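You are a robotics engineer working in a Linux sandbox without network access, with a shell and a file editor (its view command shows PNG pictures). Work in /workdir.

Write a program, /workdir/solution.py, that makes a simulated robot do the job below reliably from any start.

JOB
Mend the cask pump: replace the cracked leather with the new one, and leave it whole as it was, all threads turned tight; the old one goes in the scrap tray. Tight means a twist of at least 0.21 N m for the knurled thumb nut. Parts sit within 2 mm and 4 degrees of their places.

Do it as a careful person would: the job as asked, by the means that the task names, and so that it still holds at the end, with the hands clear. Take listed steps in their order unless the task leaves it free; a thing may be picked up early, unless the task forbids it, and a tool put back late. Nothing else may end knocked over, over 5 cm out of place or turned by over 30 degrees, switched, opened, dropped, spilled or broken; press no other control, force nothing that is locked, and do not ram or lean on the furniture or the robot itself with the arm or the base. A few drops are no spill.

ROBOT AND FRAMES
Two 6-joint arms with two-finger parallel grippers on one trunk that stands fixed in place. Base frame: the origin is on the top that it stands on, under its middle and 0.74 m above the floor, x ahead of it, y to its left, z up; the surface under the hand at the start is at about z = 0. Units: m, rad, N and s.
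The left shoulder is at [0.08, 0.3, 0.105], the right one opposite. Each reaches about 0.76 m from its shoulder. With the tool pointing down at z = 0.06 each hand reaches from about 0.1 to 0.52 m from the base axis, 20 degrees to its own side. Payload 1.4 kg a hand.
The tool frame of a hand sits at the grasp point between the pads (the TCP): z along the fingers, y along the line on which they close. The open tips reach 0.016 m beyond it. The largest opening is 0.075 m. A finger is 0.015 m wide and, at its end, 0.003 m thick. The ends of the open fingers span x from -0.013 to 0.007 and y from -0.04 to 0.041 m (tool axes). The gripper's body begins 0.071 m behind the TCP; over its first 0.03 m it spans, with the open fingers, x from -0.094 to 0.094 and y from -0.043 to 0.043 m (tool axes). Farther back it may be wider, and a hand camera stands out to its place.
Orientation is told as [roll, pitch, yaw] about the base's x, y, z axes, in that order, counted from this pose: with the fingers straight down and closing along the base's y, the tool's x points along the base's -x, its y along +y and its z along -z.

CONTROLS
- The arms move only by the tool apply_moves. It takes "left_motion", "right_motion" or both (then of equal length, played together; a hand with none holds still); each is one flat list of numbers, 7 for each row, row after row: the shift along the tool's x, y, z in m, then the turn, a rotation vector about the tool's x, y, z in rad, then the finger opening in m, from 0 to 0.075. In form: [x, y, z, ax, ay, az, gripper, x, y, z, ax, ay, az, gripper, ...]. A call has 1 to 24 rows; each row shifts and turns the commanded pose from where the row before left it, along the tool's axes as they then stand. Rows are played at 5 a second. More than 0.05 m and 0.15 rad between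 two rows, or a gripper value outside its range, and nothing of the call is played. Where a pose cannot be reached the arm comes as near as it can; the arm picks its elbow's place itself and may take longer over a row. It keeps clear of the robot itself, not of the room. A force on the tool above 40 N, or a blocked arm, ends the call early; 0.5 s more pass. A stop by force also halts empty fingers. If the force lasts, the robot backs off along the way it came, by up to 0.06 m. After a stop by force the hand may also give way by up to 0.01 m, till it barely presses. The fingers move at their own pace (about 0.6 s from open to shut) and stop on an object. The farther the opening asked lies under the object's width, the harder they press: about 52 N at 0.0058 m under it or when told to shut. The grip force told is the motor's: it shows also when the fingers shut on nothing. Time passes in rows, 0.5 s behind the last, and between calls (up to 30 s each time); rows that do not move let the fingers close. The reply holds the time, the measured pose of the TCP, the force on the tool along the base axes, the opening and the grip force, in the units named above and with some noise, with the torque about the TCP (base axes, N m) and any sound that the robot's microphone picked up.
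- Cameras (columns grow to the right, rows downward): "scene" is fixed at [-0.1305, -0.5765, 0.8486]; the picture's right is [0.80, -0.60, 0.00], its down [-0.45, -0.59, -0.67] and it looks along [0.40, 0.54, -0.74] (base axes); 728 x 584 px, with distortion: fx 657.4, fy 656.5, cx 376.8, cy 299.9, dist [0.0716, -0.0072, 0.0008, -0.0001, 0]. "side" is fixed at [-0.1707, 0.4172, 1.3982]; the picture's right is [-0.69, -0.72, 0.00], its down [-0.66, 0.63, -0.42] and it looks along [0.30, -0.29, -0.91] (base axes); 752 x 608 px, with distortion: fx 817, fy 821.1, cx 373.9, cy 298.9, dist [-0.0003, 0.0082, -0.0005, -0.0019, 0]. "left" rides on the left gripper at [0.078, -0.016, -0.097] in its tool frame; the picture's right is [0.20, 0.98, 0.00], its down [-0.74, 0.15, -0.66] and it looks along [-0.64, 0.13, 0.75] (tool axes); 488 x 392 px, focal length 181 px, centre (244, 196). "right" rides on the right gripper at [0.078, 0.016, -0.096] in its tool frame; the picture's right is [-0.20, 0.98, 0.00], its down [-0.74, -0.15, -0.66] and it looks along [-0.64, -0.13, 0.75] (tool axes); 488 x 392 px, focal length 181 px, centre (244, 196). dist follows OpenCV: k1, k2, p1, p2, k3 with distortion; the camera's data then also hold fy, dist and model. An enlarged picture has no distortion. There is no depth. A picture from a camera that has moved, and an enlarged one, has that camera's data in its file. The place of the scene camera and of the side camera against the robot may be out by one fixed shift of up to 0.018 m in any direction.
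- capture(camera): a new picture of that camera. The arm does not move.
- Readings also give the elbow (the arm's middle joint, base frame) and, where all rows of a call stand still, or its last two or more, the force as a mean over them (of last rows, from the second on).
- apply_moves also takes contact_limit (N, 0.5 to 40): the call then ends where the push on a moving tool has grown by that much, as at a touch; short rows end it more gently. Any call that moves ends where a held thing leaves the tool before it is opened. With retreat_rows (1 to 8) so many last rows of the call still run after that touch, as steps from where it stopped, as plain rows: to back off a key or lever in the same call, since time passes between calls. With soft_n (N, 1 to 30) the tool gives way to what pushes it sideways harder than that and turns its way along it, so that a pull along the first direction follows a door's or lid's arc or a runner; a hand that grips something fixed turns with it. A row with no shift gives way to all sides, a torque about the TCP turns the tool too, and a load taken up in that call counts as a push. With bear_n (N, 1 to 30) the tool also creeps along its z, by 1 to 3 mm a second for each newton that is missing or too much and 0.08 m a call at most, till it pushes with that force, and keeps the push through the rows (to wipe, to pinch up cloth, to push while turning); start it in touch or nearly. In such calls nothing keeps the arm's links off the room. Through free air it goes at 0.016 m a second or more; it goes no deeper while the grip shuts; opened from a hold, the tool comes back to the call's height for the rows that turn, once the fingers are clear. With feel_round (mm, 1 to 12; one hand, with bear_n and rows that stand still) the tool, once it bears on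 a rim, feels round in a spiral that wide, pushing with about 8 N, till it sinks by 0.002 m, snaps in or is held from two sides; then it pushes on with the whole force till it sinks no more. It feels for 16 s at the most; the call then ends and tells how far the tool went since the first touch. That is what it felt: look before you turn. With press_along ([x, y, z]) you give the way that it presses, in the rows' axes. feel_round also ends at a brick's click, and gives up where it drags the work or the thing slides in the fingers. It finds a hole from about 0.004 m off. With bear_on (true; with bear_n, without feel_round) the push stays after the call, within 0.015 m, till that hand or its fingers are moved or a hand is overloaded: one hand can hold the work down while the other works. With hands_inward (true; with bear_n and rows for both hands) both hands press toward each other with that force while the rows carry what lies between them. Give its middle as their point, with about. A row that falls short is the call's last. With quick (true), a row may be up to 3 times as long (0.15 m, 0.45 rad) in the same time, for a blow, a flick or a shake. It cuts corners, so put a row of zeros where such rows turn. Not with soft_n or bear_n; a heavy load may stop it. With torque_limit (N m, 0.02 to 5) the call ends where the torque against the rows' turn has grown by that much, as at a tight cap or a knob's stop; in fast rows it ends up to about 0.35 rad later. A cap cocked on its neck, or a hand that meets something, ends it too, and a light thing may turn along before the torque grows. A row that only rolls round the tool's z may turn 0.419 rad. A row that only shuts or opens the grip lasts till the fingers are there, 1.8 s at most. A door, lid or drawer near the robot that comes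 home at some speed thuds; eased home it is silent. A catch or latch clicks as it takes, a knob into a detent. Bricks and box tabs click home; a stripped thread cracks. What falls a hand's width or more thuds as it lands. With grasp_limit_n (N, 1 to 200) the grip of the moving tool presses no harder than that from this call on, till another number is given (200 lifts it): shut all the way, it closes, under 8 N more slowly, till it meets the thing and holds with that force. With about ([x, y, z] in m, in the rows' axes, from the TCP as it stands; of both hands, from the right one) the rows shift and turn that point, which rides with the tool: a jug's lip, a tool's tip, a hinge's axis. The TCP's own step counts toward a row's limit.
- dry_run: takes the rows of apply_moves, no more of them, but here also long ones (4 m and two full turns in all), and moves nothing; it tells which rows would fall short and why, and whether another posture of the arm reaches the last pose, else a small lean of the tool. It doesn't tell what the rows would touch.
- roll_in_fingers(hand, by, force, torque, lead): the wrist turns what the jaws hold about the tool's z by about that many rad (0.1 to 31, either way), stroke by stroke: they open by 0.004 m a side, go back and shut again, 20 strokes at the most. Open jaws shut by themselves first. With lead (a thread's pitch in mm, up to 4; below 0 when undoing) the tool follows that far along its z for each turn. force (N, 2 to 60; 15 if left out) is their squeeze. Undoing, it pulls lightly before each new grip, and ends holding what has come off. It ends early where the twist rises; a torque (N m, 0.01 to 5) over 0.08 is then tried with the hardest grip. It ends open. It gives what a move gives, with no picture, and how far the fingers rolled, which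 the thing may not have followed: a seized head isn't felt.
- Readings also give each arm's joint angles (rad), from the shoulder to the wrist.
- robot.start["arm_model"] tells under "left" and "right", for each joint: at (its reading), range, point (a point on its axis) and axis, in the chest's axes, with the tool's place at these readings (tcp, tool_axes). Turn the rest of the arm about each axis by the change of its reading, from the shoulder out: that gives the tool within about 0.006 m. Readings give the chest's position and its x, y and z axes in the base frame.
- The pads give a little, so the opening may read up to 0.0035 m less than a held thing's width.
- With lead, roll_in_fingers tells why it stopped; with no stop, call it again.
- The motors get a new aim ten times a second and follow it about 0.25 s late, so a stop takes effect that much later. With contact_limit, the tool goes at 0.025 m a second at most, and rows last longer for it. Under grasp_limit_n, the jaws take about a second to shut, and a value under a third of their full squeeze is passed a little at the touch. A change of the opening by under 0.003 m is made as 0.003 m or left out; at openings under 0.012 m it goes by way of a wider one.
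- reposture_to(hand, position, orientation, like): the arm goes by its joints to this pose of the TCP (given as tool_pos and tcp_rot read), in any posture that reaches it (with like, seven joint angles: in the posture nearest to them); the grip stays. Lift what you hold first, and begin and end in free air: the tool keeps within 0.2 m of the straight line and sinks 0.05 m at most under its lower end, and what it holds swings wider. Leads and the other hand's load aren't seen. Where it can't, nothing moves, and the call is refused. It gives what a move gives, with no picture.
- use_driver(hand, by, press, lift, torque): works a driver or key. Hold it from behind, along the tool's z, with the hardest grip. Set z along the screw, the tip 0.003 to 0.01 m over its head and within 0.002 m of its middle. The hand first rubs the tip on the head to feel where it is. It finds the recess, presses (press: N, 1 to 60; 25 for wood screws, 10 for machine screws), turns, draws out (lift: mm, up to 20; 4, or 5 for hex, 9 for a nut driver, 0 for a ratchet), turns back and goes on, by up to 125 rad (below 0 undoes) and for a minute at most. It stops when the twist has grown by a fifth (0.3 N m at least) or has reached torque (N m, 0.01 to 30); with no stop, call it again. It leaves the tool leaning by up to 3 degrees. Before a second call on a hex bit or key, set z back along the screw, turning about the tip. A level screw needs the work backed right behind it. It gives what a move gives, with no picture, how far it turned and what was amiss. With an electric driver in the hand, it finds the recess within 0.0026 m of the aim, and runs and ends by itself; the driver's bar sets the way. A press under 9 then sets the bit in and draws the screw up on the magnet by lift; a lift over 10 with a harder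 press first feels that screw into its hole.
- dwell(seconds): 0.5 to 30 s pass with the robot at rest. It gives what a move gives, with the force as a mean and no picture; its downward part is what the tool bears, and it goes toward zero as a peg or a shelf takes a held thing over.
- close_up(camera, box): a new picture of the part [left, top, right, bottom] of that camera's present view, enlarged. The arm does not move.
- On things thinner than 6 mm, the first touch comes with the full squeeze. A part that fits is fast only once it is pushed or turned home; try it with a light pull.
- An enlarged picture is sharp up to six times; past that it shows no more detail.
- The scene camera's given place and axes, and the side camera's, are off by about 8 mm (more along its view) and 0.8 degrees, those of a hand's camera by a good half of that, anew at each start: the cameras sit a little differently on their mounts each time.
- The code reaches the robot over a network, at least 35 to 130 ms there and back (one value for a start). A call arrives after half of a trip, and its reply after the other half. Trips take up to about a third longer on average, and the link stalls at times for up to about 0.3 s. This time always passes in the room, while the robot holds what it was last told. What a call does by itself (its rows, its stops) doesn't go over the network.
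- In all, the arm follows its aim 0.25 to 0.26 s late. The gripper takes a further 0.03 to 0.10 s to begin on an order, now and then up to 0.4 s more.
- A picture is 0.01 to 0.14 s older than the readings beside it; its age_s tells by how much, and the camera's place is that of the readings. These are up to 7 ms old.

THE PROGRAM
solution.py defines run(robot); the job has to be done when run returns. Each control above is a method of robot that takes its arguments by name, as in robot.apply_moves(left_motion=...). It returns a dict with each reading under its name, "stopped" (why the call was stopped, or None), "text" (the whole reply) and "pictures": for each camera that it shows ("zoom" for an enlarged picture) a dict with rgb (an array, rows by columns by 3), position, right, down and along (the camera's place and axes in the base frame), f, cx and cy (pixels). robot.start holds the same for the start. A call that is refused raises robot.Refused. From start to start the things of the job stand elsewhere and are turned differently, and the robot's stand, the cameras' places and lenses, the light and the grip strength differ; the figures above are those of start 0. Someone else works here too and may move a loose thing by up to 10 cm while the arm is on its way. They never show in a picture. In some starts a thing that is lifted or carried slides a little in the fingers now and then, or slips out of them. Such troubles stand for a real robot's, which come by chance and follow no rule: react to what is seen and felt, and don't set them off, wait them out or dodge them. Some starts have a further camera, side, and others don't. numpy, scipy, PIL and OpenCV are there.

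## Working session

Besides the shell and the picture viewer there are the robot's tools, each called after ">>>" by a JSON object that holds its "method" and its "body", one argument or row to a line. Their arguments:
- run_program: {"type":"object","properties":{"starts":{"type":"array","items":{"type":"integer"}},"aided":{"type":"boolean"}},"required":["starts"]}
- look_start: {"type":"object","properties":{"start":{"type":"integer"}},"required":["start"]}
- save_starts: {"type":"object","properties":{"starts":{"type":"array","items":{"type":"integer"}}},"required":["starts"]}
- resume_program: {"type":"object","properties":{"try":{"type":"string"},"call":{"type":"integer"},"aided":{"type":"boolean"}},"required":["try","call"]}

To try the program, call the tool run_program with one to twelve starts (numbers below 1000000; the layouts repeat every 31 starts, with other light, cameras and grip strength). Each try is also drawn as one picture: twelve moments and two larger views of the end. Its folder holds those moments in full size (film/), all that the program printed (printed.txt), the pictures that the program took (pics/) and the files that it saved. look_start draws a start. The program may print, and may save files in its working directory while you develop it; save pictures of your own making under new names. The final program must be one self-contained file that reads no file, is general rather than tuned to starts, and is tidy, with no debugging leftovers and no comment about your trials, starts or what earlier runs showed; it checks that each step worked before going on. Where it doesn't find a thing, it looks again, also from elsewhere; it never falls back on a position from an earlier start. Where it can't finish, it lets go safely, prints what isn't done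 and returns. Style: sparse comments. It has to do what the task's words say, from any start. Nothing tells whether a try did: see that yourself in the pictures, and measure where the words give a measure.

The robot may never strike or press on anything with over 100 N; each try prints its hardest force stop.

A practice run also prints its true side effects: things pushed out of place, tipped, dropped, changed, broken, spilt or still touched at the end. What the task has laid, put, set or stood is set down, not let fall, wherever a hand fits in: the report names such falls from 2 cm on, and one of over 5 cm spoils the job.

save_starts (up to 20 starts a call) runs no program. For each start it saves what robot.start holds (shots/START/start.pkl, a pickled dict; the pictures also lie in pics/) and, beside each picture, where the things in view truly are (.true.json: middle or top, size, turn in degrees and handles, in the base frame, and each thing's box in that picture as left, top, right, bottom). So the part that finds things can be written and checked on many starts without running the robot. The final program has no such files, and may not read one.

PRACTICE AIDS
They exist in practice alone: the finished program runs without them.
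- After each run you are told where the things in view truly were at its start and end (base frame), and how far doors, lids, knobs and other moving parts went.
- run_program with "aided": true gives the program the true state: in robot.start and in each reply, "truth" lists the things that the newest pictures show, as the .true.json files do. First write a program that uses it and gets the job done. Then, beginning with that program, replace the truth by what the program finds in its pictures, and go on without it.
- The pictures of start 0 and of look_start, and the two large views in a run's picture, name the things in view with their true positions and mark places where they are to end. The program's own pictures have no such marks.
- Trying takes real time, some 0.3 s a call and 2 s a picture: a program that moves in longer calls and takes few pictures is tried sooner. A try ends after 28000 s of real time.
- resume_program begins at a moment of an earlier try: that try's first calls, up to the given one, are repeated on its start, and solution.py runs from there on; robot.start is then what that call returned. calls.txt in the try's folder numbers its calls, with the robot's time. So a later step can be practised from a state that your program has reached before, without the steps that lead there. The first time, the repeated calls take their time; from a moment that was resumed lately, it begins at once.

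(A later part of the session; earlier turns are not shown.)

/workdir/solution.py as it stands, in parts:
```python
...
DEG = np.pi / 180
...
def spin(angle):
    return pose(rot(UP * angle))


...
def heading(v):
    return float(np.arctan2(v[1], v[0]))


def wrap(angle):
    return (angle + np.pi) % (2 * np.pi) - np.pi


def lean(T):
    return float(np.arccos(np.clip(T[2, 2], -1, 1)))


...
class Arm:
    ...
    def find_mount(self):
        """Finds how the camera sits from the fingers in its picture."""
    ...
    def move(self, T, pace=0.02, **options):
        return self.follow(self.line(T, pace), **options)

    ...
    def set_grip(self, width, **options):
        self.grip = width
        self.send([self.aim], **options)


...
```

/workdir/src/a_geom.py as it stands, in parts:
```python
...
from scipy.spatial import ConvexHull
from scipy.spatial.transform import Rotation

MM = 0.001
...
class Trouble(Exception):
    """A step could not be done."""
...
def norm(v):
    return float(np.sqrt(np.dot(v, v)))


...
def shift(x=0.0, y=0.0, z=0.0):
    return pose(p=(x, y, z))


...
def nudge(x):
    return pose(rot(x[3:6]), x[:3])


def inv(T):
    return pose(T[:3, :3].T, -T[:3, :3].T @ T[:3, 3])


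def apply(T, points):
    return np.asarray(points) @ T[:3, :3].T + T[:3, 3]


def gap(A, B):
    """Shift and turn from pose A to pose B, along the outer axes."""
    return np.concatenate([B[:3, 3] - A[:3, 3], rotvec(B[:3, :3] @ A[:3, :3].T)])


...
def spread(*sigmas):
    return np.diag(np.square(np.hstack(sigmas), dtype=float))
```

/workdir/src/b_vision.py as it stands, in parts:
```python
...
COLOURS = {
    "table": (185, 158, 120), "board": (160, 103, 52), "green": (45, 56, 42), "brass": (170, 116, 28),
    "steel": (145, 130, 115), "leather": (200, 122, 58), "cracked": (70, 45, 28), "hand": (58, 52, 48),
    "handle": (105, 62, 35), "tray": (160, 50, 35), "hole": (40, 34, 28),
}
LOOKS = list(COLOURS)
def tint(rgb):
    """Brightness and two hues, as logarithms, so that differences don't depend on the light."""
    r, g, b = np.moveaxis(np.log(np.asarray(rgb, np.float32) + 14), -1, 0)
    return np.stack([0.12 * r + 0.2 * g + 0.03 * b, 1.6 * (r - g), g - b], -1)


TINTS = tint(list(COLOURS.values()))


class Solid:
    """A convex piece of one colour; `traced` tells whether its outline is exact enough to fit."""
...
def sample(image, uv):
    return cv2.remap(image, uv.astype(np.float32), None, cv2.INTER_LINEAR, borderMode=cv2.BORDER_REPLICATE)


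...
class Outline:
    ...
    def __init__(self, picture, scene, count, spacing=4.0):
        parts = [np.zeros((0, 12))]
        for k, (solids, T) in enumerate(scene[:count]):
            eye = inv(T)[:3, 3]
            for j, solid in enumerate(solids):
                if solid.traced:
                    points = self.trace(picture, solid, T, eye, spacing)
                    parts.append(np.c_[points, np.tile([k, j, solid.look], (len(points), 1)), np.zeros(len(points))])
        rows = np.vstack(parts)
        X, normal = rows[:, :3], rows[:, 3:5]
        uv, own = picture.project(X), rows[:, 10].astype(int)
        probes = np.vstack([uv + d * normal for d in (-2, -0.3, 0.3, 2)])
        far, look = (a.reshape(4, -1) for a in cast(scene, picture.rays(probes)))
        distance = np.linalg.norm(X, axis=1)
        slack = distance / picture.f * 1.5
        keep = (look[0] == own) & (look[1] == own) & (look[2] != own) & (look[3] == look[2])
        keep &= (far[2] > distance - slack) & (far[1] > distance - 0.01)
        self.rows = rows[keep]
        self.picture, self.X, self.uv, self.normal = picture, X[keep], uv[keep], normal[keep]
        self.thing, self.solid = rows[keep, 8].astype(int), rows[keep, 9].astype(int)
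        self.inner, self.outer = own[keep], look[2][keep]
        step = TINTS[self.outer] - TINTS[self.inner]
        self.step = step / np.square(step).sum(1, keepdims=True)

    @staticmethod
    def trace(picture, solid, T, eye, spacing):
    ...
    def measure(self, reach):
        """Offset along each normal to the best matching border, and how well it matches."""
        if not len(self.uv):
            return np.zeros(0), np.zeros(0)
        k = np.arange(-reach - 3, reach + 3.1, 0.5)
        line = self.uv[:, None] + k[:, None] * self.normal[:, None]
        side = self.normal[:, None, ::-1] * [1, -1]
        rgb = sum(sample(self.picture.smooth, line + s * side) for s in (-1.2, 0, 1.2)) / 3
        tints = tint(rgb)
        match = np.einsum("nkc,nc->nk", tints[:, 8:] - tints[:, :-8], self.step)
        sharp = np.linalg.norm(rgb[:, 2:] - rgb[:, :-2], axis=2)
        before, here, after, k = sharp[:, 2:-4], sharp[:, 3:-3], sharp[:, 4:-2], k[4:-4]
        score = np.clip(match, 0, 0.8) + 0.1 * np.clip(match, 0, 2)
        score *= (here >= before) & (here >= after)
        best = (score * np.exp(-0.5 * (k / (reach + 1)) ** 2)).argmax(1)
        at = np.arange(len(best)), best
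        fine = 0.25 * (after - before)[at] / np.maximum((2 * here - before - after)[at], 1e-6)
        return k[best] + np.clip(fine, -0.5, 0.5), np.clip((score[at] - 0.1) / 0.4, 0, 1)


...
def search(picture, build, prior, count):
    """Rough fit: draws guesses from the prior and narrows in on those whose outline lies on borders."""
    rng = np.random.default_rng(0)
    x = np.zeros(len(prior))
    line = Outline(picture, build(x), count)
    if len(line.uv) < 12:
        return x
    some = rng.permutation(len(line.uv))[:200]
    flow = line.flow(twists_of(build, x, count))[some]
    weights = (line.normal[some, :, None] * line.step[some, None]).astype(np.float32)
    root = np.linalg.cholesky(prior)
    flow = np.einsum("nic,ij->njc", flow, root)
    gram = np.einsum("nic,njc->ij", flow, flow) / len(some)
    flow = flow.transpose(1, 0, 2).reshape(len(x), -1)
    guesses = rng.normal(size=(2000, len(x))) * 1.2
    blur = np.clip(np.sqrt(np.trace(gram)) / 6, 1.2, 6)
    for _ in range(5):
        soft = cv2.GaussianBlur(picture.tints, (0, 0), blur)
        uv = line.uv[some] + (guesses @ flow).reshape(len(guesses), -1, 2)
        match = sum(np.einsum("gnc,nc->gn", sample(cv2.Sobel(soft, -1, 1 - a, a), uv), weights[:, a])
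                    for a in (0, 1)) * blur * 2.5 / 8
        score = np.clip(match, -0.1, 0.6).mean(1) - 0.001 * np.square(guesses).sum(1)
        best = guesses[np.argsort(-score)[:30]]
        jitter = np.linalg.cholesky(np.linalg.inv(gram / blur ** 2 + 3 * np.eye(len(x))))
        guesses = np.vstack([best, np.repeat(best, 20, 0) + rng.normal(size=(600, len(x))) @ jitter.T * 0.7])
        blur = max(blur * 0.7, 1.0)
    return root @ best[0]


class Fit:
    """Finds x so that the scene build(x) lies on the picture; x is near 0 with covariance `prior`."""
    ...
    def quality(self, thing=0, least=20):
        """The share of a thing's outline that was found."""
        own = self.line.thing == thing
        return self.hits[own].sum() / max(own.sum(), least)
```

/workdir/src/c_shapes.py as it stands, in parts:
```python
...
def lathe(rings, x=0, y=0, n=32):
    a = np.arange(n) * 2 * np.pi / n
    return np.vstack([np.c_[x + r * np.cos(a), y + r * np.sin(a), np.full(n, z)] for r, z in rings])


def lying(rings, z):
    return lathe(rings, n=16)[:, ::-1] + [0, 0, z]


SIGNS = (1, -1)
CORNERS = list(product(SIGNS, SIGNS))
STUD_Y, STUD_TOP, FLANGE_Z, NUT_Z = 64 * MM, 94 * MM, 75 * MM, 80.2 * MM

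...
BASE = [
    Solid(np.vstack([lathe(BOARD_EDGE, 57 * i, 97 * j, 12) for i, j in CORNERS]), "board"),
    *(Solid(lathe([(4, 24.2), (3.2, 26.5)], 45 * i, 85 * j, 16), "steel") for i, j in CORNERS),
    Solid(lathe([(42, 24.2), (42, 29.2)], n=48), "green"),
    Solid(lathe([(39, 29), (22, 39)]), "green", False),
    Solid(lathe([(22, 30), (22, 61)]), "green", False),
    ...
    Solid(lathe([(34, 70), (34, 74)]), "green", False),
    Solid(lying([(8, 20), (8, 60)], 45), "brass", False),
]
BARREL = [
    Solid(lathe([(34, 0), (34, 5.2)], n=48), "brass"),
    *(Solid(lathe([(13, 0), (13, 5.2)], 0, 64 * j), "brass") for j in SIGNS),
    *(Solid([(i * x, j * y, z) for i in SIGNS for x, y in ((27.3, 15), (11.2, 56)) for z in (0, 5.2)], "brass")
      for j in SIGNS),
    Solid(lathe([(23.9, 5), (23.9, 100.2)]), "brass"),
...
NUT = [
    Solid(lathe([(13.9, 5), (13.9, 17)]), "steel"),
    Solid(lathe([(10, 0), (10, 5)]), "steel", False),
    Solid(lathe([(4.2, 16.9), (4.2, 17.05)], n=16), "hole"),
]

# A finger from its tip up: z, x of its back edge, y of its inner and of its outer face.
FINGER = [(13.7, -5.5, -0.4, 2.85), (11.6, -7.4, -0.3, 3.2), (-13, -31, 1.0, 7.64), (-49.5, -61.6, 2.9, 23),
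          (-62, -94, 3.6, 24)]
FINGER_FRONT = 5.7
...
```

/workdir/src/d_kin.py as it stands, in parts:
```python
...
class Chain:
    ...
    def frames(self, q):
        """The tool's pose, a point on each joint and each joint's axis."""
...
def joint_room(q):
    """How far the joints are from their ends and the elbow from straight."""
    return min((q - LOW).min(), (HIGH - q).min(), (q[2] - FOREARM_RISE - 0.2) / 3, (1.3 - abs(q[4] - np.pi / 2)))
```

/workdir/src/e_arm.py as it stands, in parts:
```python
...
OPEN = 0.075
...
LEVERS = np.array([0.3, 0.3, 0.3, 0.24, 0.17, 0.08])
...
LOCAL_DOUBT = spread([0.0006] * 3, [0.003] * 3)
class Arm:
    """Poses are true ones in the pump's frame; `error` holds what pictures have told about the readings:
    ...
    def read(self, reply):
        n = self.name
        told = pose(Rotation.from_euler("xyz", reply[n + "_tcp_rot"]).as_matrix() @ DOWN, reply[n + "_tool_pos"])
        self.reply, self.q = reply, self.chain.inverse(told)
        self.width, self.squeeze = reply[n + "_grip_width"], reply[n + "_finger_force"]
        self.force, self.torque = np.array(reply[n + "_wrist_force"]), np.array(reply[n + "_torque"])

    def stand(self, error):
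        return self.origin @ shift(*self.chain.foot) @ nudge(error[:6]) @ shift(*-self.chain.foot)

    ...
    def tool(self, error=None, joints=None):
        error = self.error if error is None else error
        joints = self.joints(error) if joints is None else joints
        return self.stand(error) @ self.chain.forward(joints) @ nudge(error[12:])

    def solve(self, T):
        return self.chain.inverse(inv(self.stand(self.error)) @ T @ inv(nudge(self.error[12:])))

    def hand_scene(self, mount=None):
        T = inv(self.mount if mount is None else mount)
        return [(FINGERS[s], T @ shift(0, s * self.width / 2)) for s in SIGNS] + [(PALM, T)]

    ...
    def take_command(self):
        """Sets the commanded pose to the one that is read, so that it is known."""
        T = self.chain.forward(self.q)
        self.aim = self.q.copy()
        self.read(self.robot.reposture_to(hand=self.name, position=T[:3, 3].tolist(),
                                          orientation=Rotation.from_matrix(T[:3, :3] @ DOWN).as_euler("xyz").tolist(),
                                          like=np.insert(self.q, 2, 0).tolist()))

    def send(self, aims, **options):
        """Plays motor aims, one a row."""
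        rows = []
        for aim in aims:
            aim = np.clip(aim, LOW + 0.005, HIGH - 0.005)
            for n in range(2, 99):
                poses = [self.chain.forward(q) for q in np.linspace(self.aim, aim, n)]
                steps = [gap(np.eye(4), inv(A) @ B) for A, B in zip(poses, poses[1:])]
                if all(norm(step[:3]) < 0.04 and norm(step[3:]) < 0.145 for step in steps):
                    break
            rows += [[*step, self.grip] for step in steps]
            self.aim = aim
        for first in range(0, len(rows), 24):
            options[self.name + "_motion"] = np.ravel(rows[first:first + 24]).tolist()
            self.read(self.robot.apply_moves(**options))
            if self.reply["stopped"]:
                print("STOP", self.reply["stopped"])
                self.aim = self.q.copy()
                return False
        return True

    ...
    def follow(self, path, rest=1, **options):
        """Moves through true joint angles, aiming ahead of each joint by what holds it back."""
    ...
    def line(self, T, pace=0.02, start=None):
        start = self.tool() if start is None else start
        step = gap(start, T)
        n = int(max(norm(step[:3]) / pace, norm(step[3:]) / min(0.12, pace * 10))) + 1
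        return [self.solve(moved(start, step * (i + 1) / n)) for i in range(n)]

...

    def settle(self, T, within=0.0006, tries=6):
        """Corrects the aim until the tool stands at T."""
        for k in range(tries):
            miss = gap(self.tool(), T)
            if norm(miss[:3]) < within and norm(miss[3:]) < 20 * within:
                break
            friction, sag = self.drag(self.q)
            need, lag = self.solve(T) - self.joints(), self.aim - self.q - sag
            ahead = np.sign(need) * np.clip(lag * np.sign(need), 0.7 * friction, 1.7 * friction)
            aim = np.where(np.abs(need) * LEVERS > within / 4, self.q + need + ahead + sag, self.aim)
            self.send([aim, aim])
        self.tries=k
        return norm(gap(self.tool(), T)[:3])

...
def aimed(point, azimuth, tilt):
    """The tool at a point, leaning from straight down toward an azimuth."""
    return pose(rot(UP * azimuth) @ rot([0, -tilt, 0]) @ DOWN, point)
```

View /workdir/dev/m.png

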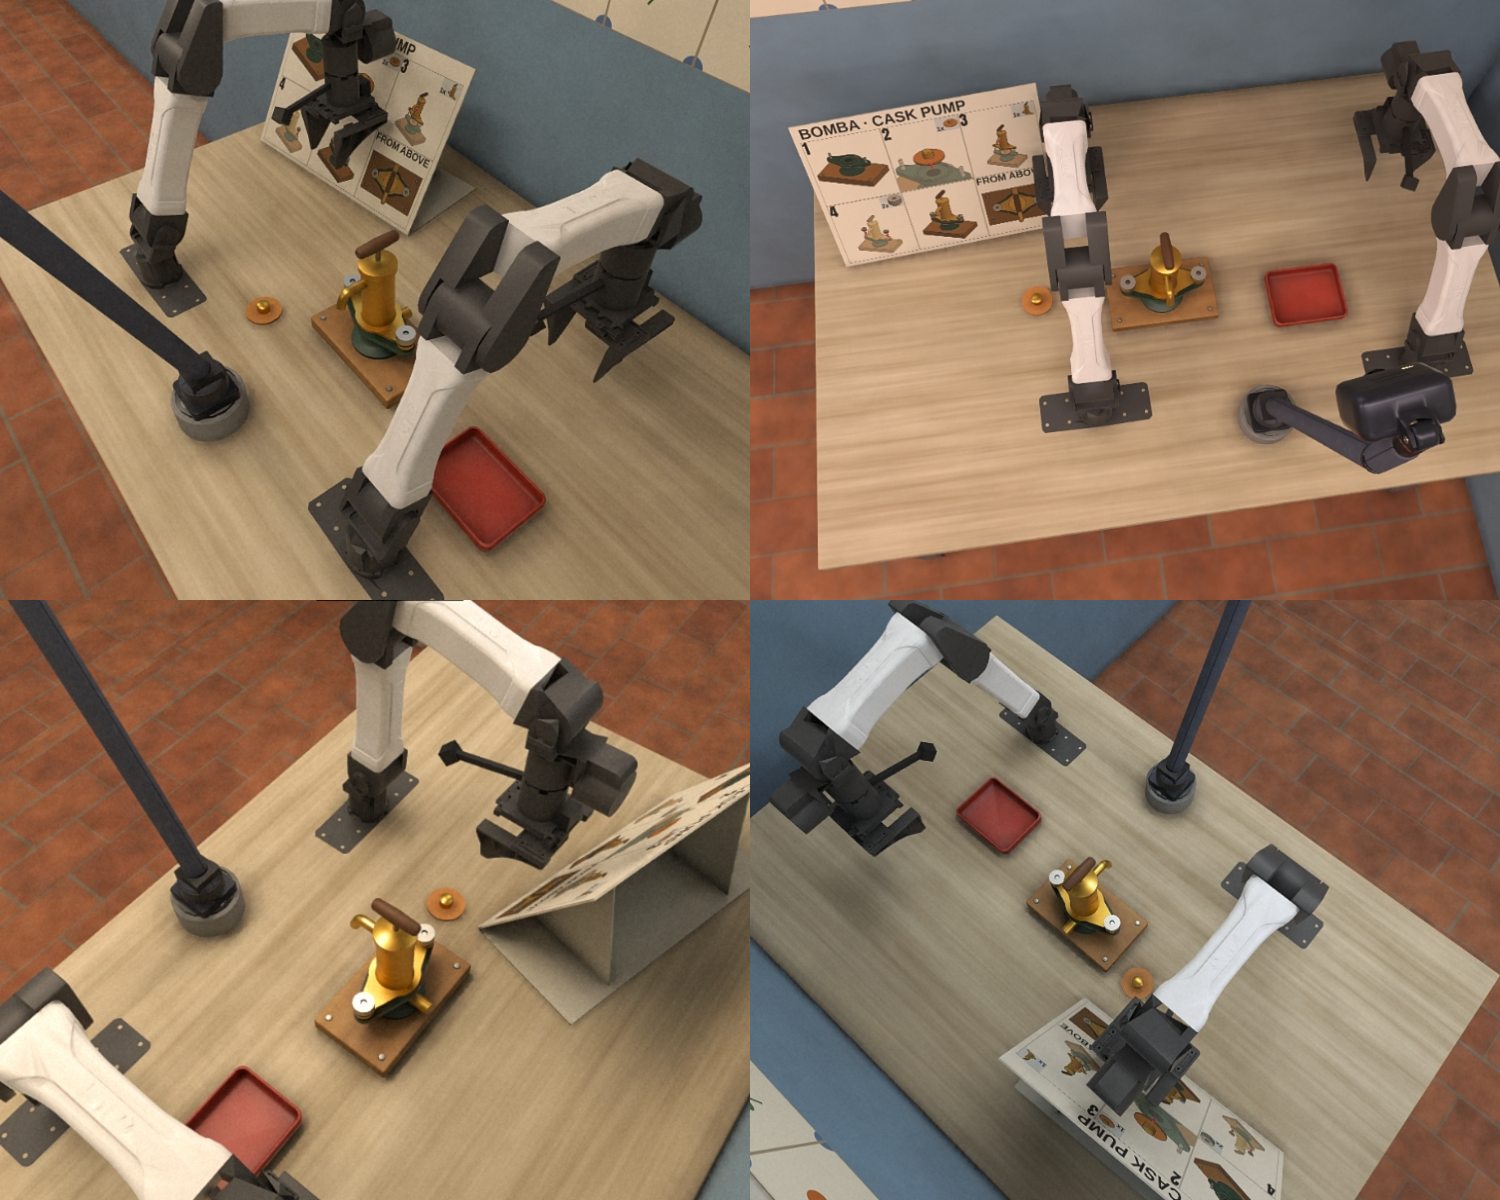

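```bash
cd /workdir && python - <<'E'
s=open('src/c_shapes.py').read()
s=s.replace('''    Solid(lying([(8, 20), (8, 60)], 45), "brass", False),
''','''    Solid(lying([(8, 20), (8, 60)], 45), "brass", False),
    *(Solid(lathe([(3.9, 70), (3.9, 93), (3, 94)], 0, 64 * j, 16), "steel") for j in SIGNS),
''')
s=s.replace('''    Solid(lathe([(10, 0), (10, 5)]), "steel", False),''','''    Solid(lathe([(10, 0), (10, 5)]), "steel"),''')
s=s.replace('''
# A finger from''','''LEATHERS = {look: [Solid(lathe([(29, 0), (29, 4)], n=48), look), Solid(lathe([(10, 4), (10, 16), (7, 20)]), "brass")]
            for look in ("leather", "cracked")}
TRAY = [Solid(np.vstack([lathe([(7, 0), (10, 22)], 45 * i, 60 * j, 16) for i, j in CORNERS]), "tray")]
LEAFLET = [Solid([(x, 210 * j, z) for j in SIGNS for x, z in ((-96, 0), (-94, 0), (39, 265), (41, 265))], "paper"),
           Solid([(x, 210 * j, z) for j in SIGNS for x, z in ((-90, 0), (96, 0), (96, 2))], "paper", False),
           Solid([(x, 130 * j, z) for j in SIGNS for x, z in ((-90, 0), (96, 0), (20, 215))], "paper", False)]
MAST = [Solid(lathe([(58, 0), (58, 45), (40, 90)], n=12), "hand", False),
        Solid(np.vstack([lathe([(28, 60)], n=8), lathe([(28, 700)], -260, 0, 8)]), "hand", False)]

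# A finger from''')
s+='''

def beads(*points, step=7):
    """Balls (x, y, z, radius) in m along a line through points given in mm."""
    return np.vstack([np.linspace(a, b, int(norm(np.subtract(a, b)[:3]) / step) + 2)
                      for a, b in zip(points, points[1:])]) * MM


FINGER_BALLS = np.vstack([beads(*[(x if x else back + 1, (inner, outer)[k], z - 1, 2 + (13.7 - z) / 25)
                                  for z, back, inner, outer in FINGER])
                          for x in (FINGER_FRONT - 1, None) for k in (0, 1)])
PALM_BALLS = np.vstack([beads(*[(x, y, -78, 16) for x, y in ((-8, 32), (-82, 32), (-82, -32), (-8, -32), (-8, 32))], step=12),
                        beads((-44, 0, -105, 38), (-44, 0, -180, 38), (-105, 0, -166, 42), step=25)])
'''
open('src/c_shapes.py','w').write(s)
s=open('src/b_vision.py').read()
s=s.replace('"hole": (40, 34, 28),','"hole": (40, 34, 28), "paper": (215, 198, 175),')
s=s.replace('''        self.step = step / np.square(step).sum(1, keepdims=True)
''','''        self.step = step / np.square(step).sum(1, keepdims=True)
        self.shiny = (self.inner == LOOKS.index("steel")) | (self.outer == LOOKS.index("steel"))
''')
s=s.replace('''        match = np.einsum("nkc,nc->nk", tints[:, 8:] - tints[:, :-8], self.step)
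''','''        change = tints[:, 8:] - tints[:, :-8]
        match = np.where(self.shiny[:, None], np.linalg.norm(change, axis=2) / ANY_BORDER - 0.1,
                         np.einsum("nkc,nc->nk", change, self.step))
''')
s=s.replace('''TINTS = tint(list(COLOURS.values()))
''','''TINTS = tint(list(COLOURS.values()))
ANY_BORDER = 0.3
''')
a=s.index("    weights = (line.normal[some");b=s.index("    root = np.linalg.cholesky(prior)")
s=s[:a]+"    normal, step = line.normal[some].astype(np.float32), line.step[some].astype(np.float32)\n"+s[b:]
a=s.index("        match = sum(np.einsum(\"gnc");b=s.index("        score = np.clip(match, -0.1")
s=s[:a]+'''        change = sum(sample(cv2.Sobel(soft, -1, 1 - a, a, scale=blur * 2.5 / 8), uv) * normal[:, a, None] for a in (0, 1))
        match = np.where(line.shiny[some], np.sqrt(np.einsum("gnc,gnc->gn", change, change)) / ANY_BORDER,
                         np.einsum("gnc,nc->gn", change, step))
'''+s[b:]
open('src/b_vision.py','w').write(s)

s=open('src/e_arm.py').read()
s=s.replace('''    def hand_scene(''','''    def balls(self, joints=None, width=None):
        """Balls (x, y, z, radius) that cover the hand, and others that cover the arm."""
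        joints = self.joints() if joints is None else joints
        half = (self.width if width is None else width) / 2
        stalk = beads((-16, -4 * self.side, -122, 10), (88, -18 * self.side, -108, 20), step=20)
        hand = np.vstack([PALM_BALLS, stalk, *((FINGER_BALLS + [0, half, 0, 0]) * [1, s, 1, 1] for s in SIGNS)])
        hand[:, :3] = apply(self.tool(joints=joints), hand[:, :3])
        P = apply(self.stand(self.error), self.chain.frames(joints)[1])
        links = np.vstack([np.linspace(P[1], P[2], 7), np.linspace(P[2], P[3], 7)])
        return hand, np.c_[links, np.full(len(links), 0.05)]

    def hand_scene(''')
s=s.replace('''                print("STOP", self.reply["stopped"])
                self.aim = self.q.copy()
                return False
''','''                self.take_command()
                return False
''').replace('''            if self.reply["stopped"]:
''','''            if self.reply["stopped"] or "out of reach" in self.reply["text"]:
                log("STOP", self.name, self.reply["stopped"], [l for l in self.reply["text"].split("\\n") if "out of reach" in l])
''')
s=s.replace('''    def settle(self, T, within=0.0006, tries=6):
        """Corrects the aim until the tool stands at T."""
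        for k in range(tries):
            miss = gap(self.tool(), T)
''','''    def settle(self, T, within=0.001, tries=6, point=np.eye(4)):
        """Corrects the aim until the tool stands at T, judged at a point that rides with it."""
        for _ in range(tries):
            miss = gap(self.tool() @ point, T @ point)
''').replace('''        self.tries=k
        return norm(gap(self.tool(), T)[:3])''','''        return norm(gap(self.tool() @ point, T @ point)[:3])''')
open('src/e_arm.py','w').write(s)
E
cat > src/f_world.py <<'E'


# ---------------------------------------------------------------- the things and the room between them

TIP = shift(-0.0057, 0, -0.0125)
APPROACH = shift(0, 0, -0.035)


def standing(sigma, turn=1e-4):
    """The doubt about a thing that stands on a level top."""
    return spread(sigma, sigma, 0.0003, 0.003, 0.003, turn)


def in_hand(sigma, turn=1e-4):
    return spread([sigma] * 3, 30 * sigma, 30 * sigma, turn)


class Thing:
    """`T` is its pose in the pump's frame or, while `hand` holds it, in that tool's."""

    def __init__(self, name, solids, T=None, width=0.0, grip_z=0.0, weight=0.0):
        self.name, self.solids, self.T, self.hand = name, solids, T, None
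        self.width, self.grip_z, self.weight = width, grip_z, weight
        self.opening = min(width + 0.014, OPEN)
        self.points = np.vstack([solid.points[::3] for solid in solids])

    def pose(self):
        return self.T if self.hand is None else self.hand.tool() @ self.T

    def grasp(self, azimuth, tilt):
        """The tool's pose in the thing's frame."""
        return aimed((0, 0, self.grip_z), azimuth, tilt) @ TIP

    def give(self, hand):
        self.T = self.pose() if hand is None else inv(hand.tool()) @ self.pose()
        if self.hand:
            self.hand.payload = 0.0
        if hand:
            hand.payload = self.weight
        self.hand = hand


def distance(balls, solids, T, enough):
    P = apply(inv(T), balls[:, :3])
    for solid in solids:
        near = np.linalg.norm(P - solid.middle, axis=1) - balls[:, 3] < solid.radius + enough
        if near.any():
            enough = min(enough, ((P[near] @ solid.planes[:, :3].T + solid.planes[:, 3]).max(1) - balls[near, 3]).min())
    return enough


class World:
    def __init__(self, robot):
        self.robot = robot
        self.arms = [Arm(robot, name) for name in ("left", "right")]
        self.base = Thing("pump", BASE, np.eye(4))
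        self.barrel = Thing("barrel", BARREL, shift(z=FLANGE_Z), 0.054, 0.095, 3.0)
        self.nuts = [Thing("nut", NUT, shift(0, s * STUD_Y, NUT_Z), 0.027, 0.008) for s in SIGNS]
        self.old = Thing("cracked leather", LEATHERS["cracked"], None, 0.02, 0.009)
        self.new = Thing("new leather", LEATHERS["leather"], None, 0.02, 0.009)
        self.tray, self.leaflet, self.mast = Thing("tray", TRAY), Thing("leaflet", LEAFLET), Thing("mast", MAST)

    def known(self):
        things = [self.base, self.barrel, *self.nuts, self.old, self.new, self.tray, self.leaflet, self.mast]
        return [thing for thing in things if thing.T is not None]

    def other(self, arm):
        return self.arms[arm is self.arms[0]]

    def room(self, arm, joints, width=None, ignore=None, enough=0.04):
        """The least distance from an arm, and from what it holds, to everything else."""
        hand, links = arm.balls(joints, width)
        rest = np.vstack([*self.other(arm).balls(), links[:3], links[:1] - [0, 0, 0.06, 0]])
        for thing in self.known():
            if thing.hand is arm and thing is not ignore:
                points = apply(arm.tool(joints=joints) @ thing.T, thing.points)
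                hand = np.vstack([hand, np.c_[points, np.zeros(len(points))]])
        least = min(enough, (hand[:, 2] - hand[:, 3]).min(), (cdist(hand[:, :3], rest[:, :3]) - hand[:, 3:] - rest[:, 3]).min() - 0.02,
                    (cdist(links[:, :3], rest[:-4, :3]) - links[:, 3:] - rest[:-4, 3]).min() - 0.02)
        balls = np.vstack([hand, links[3:]])
        for thing in self.known():
            if thing.hand is not arm and thing is not ignore:
                extra = 0.015 if thing in (self.leaflet, self.mast) else 0.0
                least = distance(balls, thing.solids, thing.pose(), least + extra) - extra
        return least

    def ease(self, arm, poses, width=None, ignore=None, enough=0.005):
        """From 0 to 1, how freely an arm takes all these poses; below 0 it can't."""
        joints = [arm.solve(T) for T in poses]
        reach = min((joint_room(q - arm.error[6:12]) - 0.06) / 0.4 for q in joints)
        if reach <= 0:
            return -1.0
        room = min(self.room(arm, q, width, ignore, enough) for q in joints) / enough
        return min(reach, 1.0) * room if room > 0 else -1.0

    def route(self, arm, goal):
        start = arm.joints()
        ends = [(q, self.room(arm, q) - 0.003) for q in (start, goal)]
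        rng = np.random.default_rng(0)

        def leg(a, b):
            path = np.linspace(a, b, int(norm((b - a) * LEVERS) / 0.012) + 2)[1:]
            for q in path[rng.permutation(len(path))]:
                need = min(wish, *(room + wish * 6 * norm((q - end) * LEVERS) for end, room in ends))
                if self.room(arm, q) < need:
                    return None
            return list(path)

        for wish in (0.025, 0.012, 0.004):
            path = leg(start, goal)
            if path:
                return path
            reached = ([(start, [])], [(goal, [])])
            for k in range(240):
                wide = 0.1 + k / 300
                via = start + (goal - start) * rng.uniform() + wide * (rng.normal(size=6) * 0.6 + [0, -0.7, 0, 0, 0, 0])
                if joint_room(via) < 0.1:
                    continue
                for side in (0, 1):
                    path = leg(reached[side][0][0], via)
                    if path:
                        reached[side].append((via, path))
                        far, rest = min(reached[1 - side], key=lambda r: norm((r[0] - via) * LEVERS))
                        link = leg(via, far)
                        if link:
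                            whole = [reached[side][0][0], *path, *link, *rest[::-1], reached[1 - side][0][0]]
                            return whole[::-1] if side else whole
        raise Trouble(f"no free way for the {arm.name} arm")

    def travel(self, arm, T):
        for _ in range(3):
            path = self.route(arm, arm.solve(T))
            if arm.follow(path[:2] + path[2:-2:2] + path[-2:]):
                return
        raise Trouble(f"the {arm.name} arm is blocked")

    def look(self, arm, doubts=None, focus=None):
        """Corrects the arm's error and the poses of the doubted things by a picture; tells whether they were seen."""
        doubts = doubts or {}
        picture = arm.picture(focus)
        kept = 0.9 * np.exp(-norm((arm.q - arm.seen_at) * LEVERS) / 0.03)
        fade = np.r_[np.ones(12), [kept] * 6]
        arm.error, arm.doubt, arm.seen_at = arm.error * fade, arm.doubt * np.outer(fade, fade), arm.q
        arm.doubt[12:, 12:] += LOCAL_DOUBT * (1 - kept ** 2)
        things = [self.base, *doubts, *(t for t in self.known() if t not in doubts and t not in (self.base, self.leaflet))]
        poses = [thing.T if thing.hand is arm else thing.pose() for thing in things]

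        def build(x):
            hand, camera = inv(arm.mount), inv(arm.tool(arm.error + x[:18]) @ arm.mount)
            return [(thing.solids, (hand if thing.hand is arm else camera)
                     @ (T @ nudge(x[12 + 6 * k:]) if thing in doubts else T))
                    for k, (thing, T) in enumerate(zip(things, poses))] + arm.hand_scene()

        fit = Fit(picture, build, block_diag(arm.doubt, *doubts.values()), 1 + len(doubts))
        seen = all(fit.quality(k + 1) > 0.5 for k in range(len(doubts)))
        seen &= fit.quality(0) > 0.5 or (bool(doubts) and (fit.line.thing == 0).sum() < 30)
        log_look(arm, fit, doubts, seen)
        if seen:
            arm.error, arm.doubt = arm.error + fit.x[:18], fit.cov[:18, :18]
            for k, thing in enumerate(doubts):
                thing.T = thing.T @ nudge(fit.x[18 + 6 * k:])
        return seen
E
sed -i 's/^from scipy.spatial.transform/from scipy.spatial.distance import cdist\nfrom scipy.spatial.transform/' src/a_geom.py
```

```text
(no output)
```

```bash
cd /workdir && cat > src/h_job.py <<'E'


# ---------------------------------------------------------------- the job

AROUND = np.arange(-180, 180, 15) * DEG
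NUT_TILT, PITCH, THREAD = 52 * DEG, 1.25 * MM, 7.5 * MM
TIGHT = 0.36


class Lost(Trouble):
    """A thing isn't where it was thought to be."""


def raised(T, height):
    return shift(z=height) @ T


def box_round(thing, margin):
    points = apply(thing.pose(), thing.points)
    return np.array(list(product(*zip(points.min(0) - margin, points.max(0) + margin))))


class Job(World):
    def rest(self, arm):
        arm.set_grip(0.04)
        self.travel(arm, arm.tool(joints=np.array([-0.25, -0.55, 1.9, 0.9, np.pi / 2, 0])))

    def face(self, arm, point, distance, room):
        """Brings the hand's camera to look at a point."""
        sight = shift(*-apply(arm.mount, np.array([0, -0.38, 0.925]) * distance))
        poses = [aimed(point, azimuth, tilt * DEG) @ sight for tilt in (40, 25, 55, 10) for azimuth in AROUND]
        eases = [self.ease(arm, [T], enough=room) for T in poses]
        if max(eases) < 0:
            raise Trouble(f"the {arm.name} hand finds no place to look from")
        self.travel(arm, poses[int(np.argmax(eases))])

    def pick(self, arm, thing, grasp):
        arm.set_grip(thing.opening)
        self.travel(arm, thing.T @ grasp @ APPROACH)
        if not self.look(arm, {thing: standing(0.006, 0.05)}):
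            raise Lost(f"the {thing.name} isn't seen")
        arm.move(thing.T @ grasp @ APPROACH)
        arm.move(raised(thing.T @ grasp, 0.003), 0.006)
        if not self.look(arm, {thing: standing(0.0015, 0.02)}, box_round(thing, 0.03)):
            self.withdraw(arm)
            raise Lost(f"the {thing.name} isn't between the fingers")
        self.grip(arm, thing, thing.T @ grasp)

    def grip(self, arm, thing, T):
        arm.move(T)
        arm.settle(T)
        arm.set_grip(thing.width - 0.012)
        if abs(arm.width - thing.width + 0.001) > 0.0035:
            log("width", arm.width)
            arm.set_grip(thing.opening)
            self.withdraw(arm)
            raise Lost(f"the fingers missed the {thing.name}")
        thing.give(arm)

    def release(self, thing):
        arm = thing.hand
        thing.give(None)
        arm.set_grip(thing.opening)

    def withdraw(self, arm):
        arm.move(raised(arm.tool(), 0.004), rest=0)
        arm.move(arm.tool() @ APPROACH, 0.008)

    def lift(self, thing, height):
        arm = thing.hand
        arm.move(raised(arm.tool(), height), 0.003)
        self.check_hold(thing)

    def check_hold(self, thing):
        if thing.hand.width < thing.width - 0.008:
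            self.release(thing)
            raise Lost(f"the {thing.name} slipped out")

    def best_place(self, arm, thing, grasp, places, height):
        eases = [self.ease(arm, [P @ grasp, raised(P @ grasp, height), P @ grasp @ APPROACH], thing.opening, thing)
                 for P in places]
        return max(eases), places[int(np.argmax(eases))]

    def choose(self, thing, places, tilts, height):
        """The arm and grasp that suit both where a thing is and where it goes."""
        options = []
        for arm, tilt in product(self.arms, tilts):
            takes = sorted(((self.best_place(arm, thing, thing.grasp(azimuth, tilt), [thing.T], height)[0], azimuth)
                            for azimuth in AROUND), reverse=True)
            for ease, azimuth in takes[:5 if thing is self.barrel else 1]:
                if ease > 0:
                    grasp = thing.grasp(azimuth, tilt)
                    options.append((ease * self.best_place(arm, thing, grasp, places, height)[0], arm, grasp))
        ease, arm, grasp = max(options, key=lambda option: option[0], default=(0, None, None))
        if ease <= 0:
            raise Trouble(f"no hand can move the {thing.name}")
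        log("choose", thing.name, arm.name, round(ease, 2), round(heading(grasp[:3, 2]) / DEG), round(180 - lean(grasp) / DEG))
        return arm, grasp

    def hover(self, thing, place, height):
        """Brings a held thing over its place and finds how it sits in the fingers."""
        arm = thing.hand
        self.travel(arm, raised(place, height) @ inv(thing.T))
        self.check_hold(thing)
        self.look(arm, {thing: in_hand(0.002, 0.03)})

    def put(self, thing, places, height):
        arm = thing.hand
        place = self.best_place(arm, thing, inv(thing.T), places, height)[1]
        self.hover(thing, place, height)
        T = place @ inv(thing.T)
        arm.move(raised(T, 0.007), 0.005)
        self.look(arm, {thing: in_hand(0.001, 0.01)}, box_round(thing, 0.03))
        T = place @ inv(thing.T)
        arm.settle(raised(T, 0.006), 0.0006)
        arm.move(raised(T, -0.002), 0.002)
        log("put", thing.name, gap(place, thing.pose()) * 1000, arm.force)
        self.release(thing)
        thing.T = shift(*gap(place, thing.T)[:2]) @ place
        self.withdraw(arm)
        if not self.look(arm, {thing: standing(0.002, 0.02)}, box_round(thing, 0.03)):
            raise Lost(f"the {thing.name} doesn't stand where it was put")

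    def carry(self, thing, places, tilts, height):
        arm, grasp = self.choose(thing, places, tilts, height)
        self.pick(arm, thing, grasp)
        self.lift(thing, height)
        self.put(thing, places, height)
        return arm

    def stroke_range(self, nut, stud):
        """The arm that can best turn a nut on this stud, and the azimuths between which it does."""
        azimuths = np.arange(-180, 180, 5) * DEG
        options = []
        for arm in self.arms:
            eases = [self.best_place(arm, nut, nut.grasp(azimuth, NUT_TILT), [stud], 0.02)[0] for azimuth in azimuths]
            for first, count in product(range(len(azimuths)), range(6, 20)):
                least = np.roll(eases, -first)[:count + 1].min()
                options.append((count * np.cbrt(least), arm, azimuths[first], azimuths[first] + count * 5 * DEG))
        score, *best = max(options, key=lambda option: option[0])
        if score <= 0:
            raise Trouble("no hand can turn the nut")
        log("strokes", best[0].name, round(best[1] / DEG), round(best[2] / DEG), round(score, 1))
        return best

    def turn(self, nut, axis, angle, rise, **options):
        """Turns the held nut about its stud; gives the twist that it then takes, clockwise."""
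        arm, start = nut.hand, nut.pose()
        start[:3, 3] = axis[:3, 3]
        parts = np.linspace(0, 1, int(abs(angle) / (7 * DEG)) + 4)[1:]
        arm.follow([arm.solve(raised(start, rise * t) @ spin(angle * t) @ inv(nut.T)) for t in parts], 0, **options)
        return (arm.torque + np.cross(arm.tool()[:3, 3] - axis[:3, 3], arm.force))[2]

    def regrip(self, nut, axis, azimuth):
        arm = nut.hand
        self.release(nut)
        nut.T = axis
        back = np.linspace(azimuth + wrap(heading(arm.tool()[:3, 2]) - azimuth), azimuth, 13)
        arm.follow([arm.solve(raised(axis, 0.003) @ nut.grasp(a, NUT_TILT)) for a in back], 0)
        self.look(arm)
        self.grip(arm, nut, axis @ nut.grasp(azimuth, NUT_TILT))

    def comes_off(self, nut, axis):
        arm = nut.hand
        arm.move(raised(arm.tool(), axis[2, 3] + 0.008 - nut.pose()[2, 3]), 0.003)
        log("pull", gap(axis, nut.pose())[:3] * 1000, arm.force)
        return nut.pose()[2, 3] > axis[2, 3] + 0.0045

    def unscrew(self, nut, stud):
        arm, low, high = self.stroke_range(nut, stud)
        self.pick(arm, nut, nut.grasp(low, NUT_TILT))
        axis = stud
        for _ in range(int(2 * THREAD / PITCH * 2 * np.pi / (high - low))):
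            twist = self.turn(nut, axis, high - low, 0.0025)
            log("un", round(twist, 2), gap(stud, nut.pose())[:3] * 1000, arm.force)
            axis = raised(stud, min(axis[2, 3] - stud[2, 3] + PITCH * (high - low) / (2 * np.pi), THREAD))
            if axis[2, 3] > stud[2, 3] + THREAD - 0.2 * MM or nut.pose()[2, 3] > axis[2, 3] + 0.002:
                if self.comes_off(nut, axis):
                    self.lift(nut, 0.01)
                    return arm
                arm.move(raised(arm.tool(), axis[2, 3] - nut.pose()[2, 3]))
            self.regrip(nut, axis, low)
        raise Trouble("a nut doesn't come off")

    def set_on_stud(self, nut, stud, azimuth):
        arm = nut.hand
        place = stud @ spin(azimuth - heading(inv(nut.T)[:3, 2]))
        above = STUD_TOP - NUT_Z + 0.003
        self.hover(nut, place, above + 0.008)
        for _ in range(8):
            arm.move(raised(place, above) @ inv(nut.T), 0.003)
            self.look(arm, {nut: in_hand(0.001)}, box_round(nut, 0.022) - [0, 0, 0.015])
            arm.settle(raised(place, above - 0.001) @ inv(nut.T), 0.0005, point=nut.T)
            log("above", gap(place, nut.pose()) * 1000)
            arm.move(raised(place, THREAD - 0.003) @ inv(nut.T), 0.002)
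            log("on", gap(place, nut.pose()) * 1000, arm.force)
            if nut.pose()[2, 3] < NUT_Z + THREAD + 0.0025:
                return
        raise Trouble("a nut doesn't go over its stud")

    def screw_on(self, nut, stud):
        arm, low, high = self.stroke_range(nut, stud)
        eases = [self.best_place(arm, nut, nut.grasp(a, NUT_TILT), [nut.T], 0.01)[0] for a in AROUND]
        self.pick(arm, nut, nut.grasp(AROUND[np.argmax(eases)], NUT_TILT))
        self.lift(nut, 0.01)
        self.set_on_stud(nut, stud, high)
        axis, idle = raised(stud, THREAD), []
        for _ in range(int(2 * THREAD / PITCH * 2 * np.pi / (high - low))):
            parts = 1 if axis[2, 3] > NUT_Z + 0.6 * MM else int((high - low) / (12 * DEG))
            for _ in range(parts):
                twist = self.turn(nut, raised(axis, -0.001), (low - high) / parts, -0.001 / parts, torque_limit=0.5)
                axis = raised(stud, max(axis[2, 3] - NUT_Z + PITCH * (low - high) / parts / (2 * np.pi), 0))
                log("on", round(twist, 2), gap(stud, nut.pose())[:3] * 1000, arm.force, round(axis[2, 3] * 1000, 1))
                idle.append(twist)
                if twist - np.median(idle[:12]) > TIGHT:
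                    self.release(nut)
                    nut.T = stud
                    self.withdraw(arm)
                    return arm
            self.regrip(nut, axis, high)
        raise Trouble("a nut doesn't get tight")

    def barrel_places(self):
        """Free places on the table near the pump that keep the arms' ways open."""
        feet = [apply(arm.stand(arm.error), arm.chain.foot) for arm in self.arms]
        ways = [np.linspace(foot, np.zeros(3), 20) for foot in feet]
        for thing in (self.tray, self.new):
            ways.append(np.linspace(min(feet, key=lambda foot: norm(foot - thing.T[:3, 3])), thing.T[:3, 3], 20))
        ways, places = np.vstack(ways), []
        for x, y in sorted(product(np.arange(-0.3, 0.31, 0.03), repeat=2), key=norm):
            ball = np.array([[x, y, 0.01, 0.1]])
            if cdist(ball[:, :3], ways).min() > 0.13 and all(
                    distance(ball, t.solids, t.T, 0.1) > 0.03 * (t is self.leaflet) for t in self.known() if t is not self.barrel):
                foot = min(feet, key=lambda foot: norm(foot - ball[0, :3]))
                places += [shift(x, y) @ spin(heading(ball[0, :3] - foot) + turn * DEG) for turn in (-30, 0, 30)]
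        return places[:36]

    def refit_barrel(self):
        barrel, place = self.barrel, shift(z=FLANGE_Z)
        above = STUD_TOP - FLANGE_Z + 0.003
        arm, grasp = self.choose(barrel, [place], BARREL_TILTS, 0.035)
        self.pick(arm, barrel, grasp)
        self.lift(barrel, 0.02)
        self.hover(barrel, place, 0.035)
        watcher = self.other(arm)
        self.face(watcher, [0, 0, 0.09], 0.24, 0.02)
        for _ in range(8):
            for sigma in (0.002, 0.0007):
                self.look(watcher, {barrel: spread([sigma] * 3, [sigma * 12] * 3)})
                T = raised(place, above) @ inv(barrel.T)
                arm.move(T, 0.003)
                arm.settle(T, 0.0005, point=barrel.T)
                log("above", gap(place, barrel.pose()) * 1000, arm.force, (arm.aim - arm.q) * 1000)
            arm.move(raised(T, -above - 0.003), 0.002)
            log("down", gap(place, barrel.pose()) * 1000, arm.force)
            if barrel.pose()[2, 3] < FLANGE_Z + 0.003:
                self.release(barrel)
                barrel.T = place
                self.withdraw(arm)
                return
            arm.move(T, 0.003)
        raise Trouble("the barrel doesn't go over the studs")

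    def steps(self):
        studs = [shift(0, s * STUD_Y, NUT_Z) for s in SIGNS]

        def greet():
            for arm in self.arms:
                self.rest(arm)
            for arm in self.arms:
                for distance, room in ((0.3, 0.07), (0.22, 0.03)):
                    self.face(arm, [0, 0, 0.07], distance, room)
                    self.look(arm, {self.barrel: standing(0.0005, 0.005)})
                self.rest(arm)

        def off(k):
            arm = self.unscrew(self.nuts[k], studs[k])
            self.put(self.nuts[k], [shift(x, SIGNS[k] * y, BOARD_TOP) @ spin(a) for x, y in ((-0.025, 0.083), (-0.043, 0.062)) for a in AROUND], 0.012)
            self.rest(arm)

        def barrel_off():
            arm = self.carry(self.barrel, self.barrel_places(), BARREL_TILTS, 0.035)
            self.rest(arm)

        def peek():
            arm = self.arms[1]
            for d in (.25, .19):
                self.face(arm, [0, 0, 0.07], d, .02)
                self.look(arm)
                arm.picture(list(product((-.04,.04),(-.08,.08),(.06,.1))))

        return [greet, lambda: off(0), lambda: off(1), barrel_off, peek]
E
sed -i 's/^TIGHT = 0.36/TIGHT = 0.36\nBARREL_TILTS, LEATHER_TILTS = np.array([45, 55, 65]) * DEG, np.array([20, 30, 40]) * DEG/' src/h_job.py
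sed -i 's/^STUD_Y, STUD_TOP, FLANGE_Z, NUT_Z = 64 \* MM/BOARD_TOP, STUD_Y, STUD_TOP, FLANGE_Z, NUT_Z = 24.2 * MM, 64 * MM/' src/c_shapes.py
cat > dev/harness.py <<'E'
import pickle,base64,time,zlib,traceback
np.set_printoptions(precision=1,suppress=True,linewidth=190)
class Spy:
    def __init__(s,r): s.r=r;s.n=0;s.truth={};s.start=r.start;s.Refused=r.Refused;s.t=0
    def __getattr__(s,k):
        def f(**kw):
            s.n+=1;o=getattr(s.r,k)(**kw);s.t=o.get('t',s.t)
            if k in('capture','close_up'): s.truth=o.get('truth',[])
            else:
                x=[l for l in o['text'].split('\n') if not l.startswith(('left','right','chest','t:','stop'))]
                if x and k=='apply_moves': log('TEXT',x)
            return o
        return f
def log(*a): print(f'[{SPY.n} {SPY.t:.0f}s]',*a)
def log_look(arm,fit,doubts,seen):
    s=''
    for k,t in enumerate(doubts):
        s+=f' | {t.name} q{fit.quality(k+1):.2f}/{(fit.line.thing==k+1).sum()} {fit.x[18+6*k:24+6*k]*1000}'
        if SPY.truth and JOB.C is not None:
            P=inv(fit.scene[0][1])@fit.scene[k+1][1];V=np.vstack([x.points for x in t.solids]);c=apply(P,(V.min(0)+V.max(0))/2)
            tr=[x for x in SPY.truth if t.name in x['name'] and 'centre' in x]
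            if tr:
                x=min(tr,key=lambda x:norm(x['centre']-JOB.C-c));s+=f" err{(c+JOB.C-x['centre'])*1000} tilt {lean(P)/DEG:.1f}/{x['tilt']}"
    if doubts or not seen or norm(gap(arm.tool(),arm.tool(arm.error+fit.x[:18]))[:3])>.0015:
        log('look',arm.name[0],'OK' if seen else 'FAIL',f'q{fit.quality():.2f}/{(fit.line.thing==0).sum()}',gap(arm.tool(),arm.tool(arm.error+fit.x[:18]))[:3]*1000,s)
    if doubts or not seen:
        im=cv2.resize(fit.line.picture.rgb[...,::-1],None,fx=1.5,fy=1.5)
        for uv,h in zip(fit.line.uv,fit.hits): cv2.circle(im,tuple(((uv+.5)*1.5).astype(int).tolist()),1,(0,255,0) if h else (0,0,255),-1)
        cv2.imwrite(f'fit{SPY.n:04d}.jpg',im[::-1,::-1])
def state(job):
    T={k:(t.T,t.hand and t.hand.name) for k,t in enumerate([job.barrel,*job.nuts,job.old,job.new,job.tray,job.leaflet,job.mast])}
    A=[{k:v for k,v in vars(a).items() if k not in('robot','chain','wide','reply')} for a in job.arms]
    S={k:v for k,v in SPY.start.items() if k!='pictures'};S['pictures']={k:{**v,'rgb':np.zeros_like(v['rgb'])} for k,v in SPY.start['pictures'].items()}
    return dict(T=T,A=A,S=S,n=SPY.n,X={k:getattr(job,k) for k in('C','cameras') if hasattr(job,k)})
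def aided_survey(job):
    g=lambda n:[t for t in SPY.start['truth'] if t['name']==n]
    n=g('knurled thumb nut');C=np.array(g('pump barrel')[0]['centre'])+[.018,0,0];C[2]=0
    job.C=C
    if not AIDED: return
    for t,name in((job.new,'new leather'),(job.tray,'scrap tray'),(job.leaflet,'leaflet')):
        x=g(name)[0];t.T=shift(*(x['centre']-C)[:2])@spin((x['yaw']+90)*DEG)
    job.mast.T=shift(*-C)
    for a in job.arms: a.origin=shift(*-C);a.take_command();log('mount',a.find_mount())
def run(robot):
    global SPY,JOB
    SPY=Spy(robot);first=0
    if RESUME:
        first,st=RESUME[0],pickle.loads(zlib.decompress(base64.b64decode(RESUME[1])));SPY.start=st['S'];SPY.n=st['n']
        JOB=job=Job(SPY);vars(job).update(st['X'])
        for a,d in zip(job.arms,st['A']): vars(a).update(d)
        for k,t in enumerate([job.barrel,*job.nuts,job.old,job.new,job.tray,job.leaflet,job.mast]):
            t.T=st['T'][k][0];t.hand={a.name:a for a in job.arms}.get(st['T'][k][1])
    else:
        JOB=job=Job(SPY);job.C=None
        if 'truth' in SPY.start: aided_survey(job)
    try:
        for k,step in enumerate(job.steps()):
            if k<first: continue
            if k>LAST: break
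            log('STEP',k,f'cpu {time.process_time():.0f}');step()
            open(f'state{k+1}.pkl','wb').write(zlib.compress(pickle.dumps(state(job))))
        log('ALL DONE')
    except Trouble as e:
        log('TROUBLE',e,[f'{f.name}:{f.lineno}' for f in traceback.extract_tb(e.__traceback__)])
E
cat > dev/build.py <<'E'
# usage: build.py [aided] [last=N] [resume=run:step]
import sys,glob,base64,pickle,zlib
o=dict(a.split('=') if '=' in a else (a,1) for a in sys.argv[1:])
s=''.join(open(f).read() for f in sorted(glob.glob('src/[a-z]_*.py')))+open('dev/harness.py').read()
R=None
if 'resume' in o:
    r,k=o['resume'].split(':');b=open(f'runs/{r}/state{k}.pkl','rb').read();R=(int(k),base64.b64encode(b));print('resume at call',pickle.loads(zlib.decompress(b))['n'])
s+=f"\nRESUME={R!r}\nAIDED={'aided' in o}\nLAST={o.get('last',99)}\n"
if 'extra' in o: s+=open(o['extra']).read()
open('solution.py','w').write(s)
E
python dev/build.py aided
```

```text
(no output)
```

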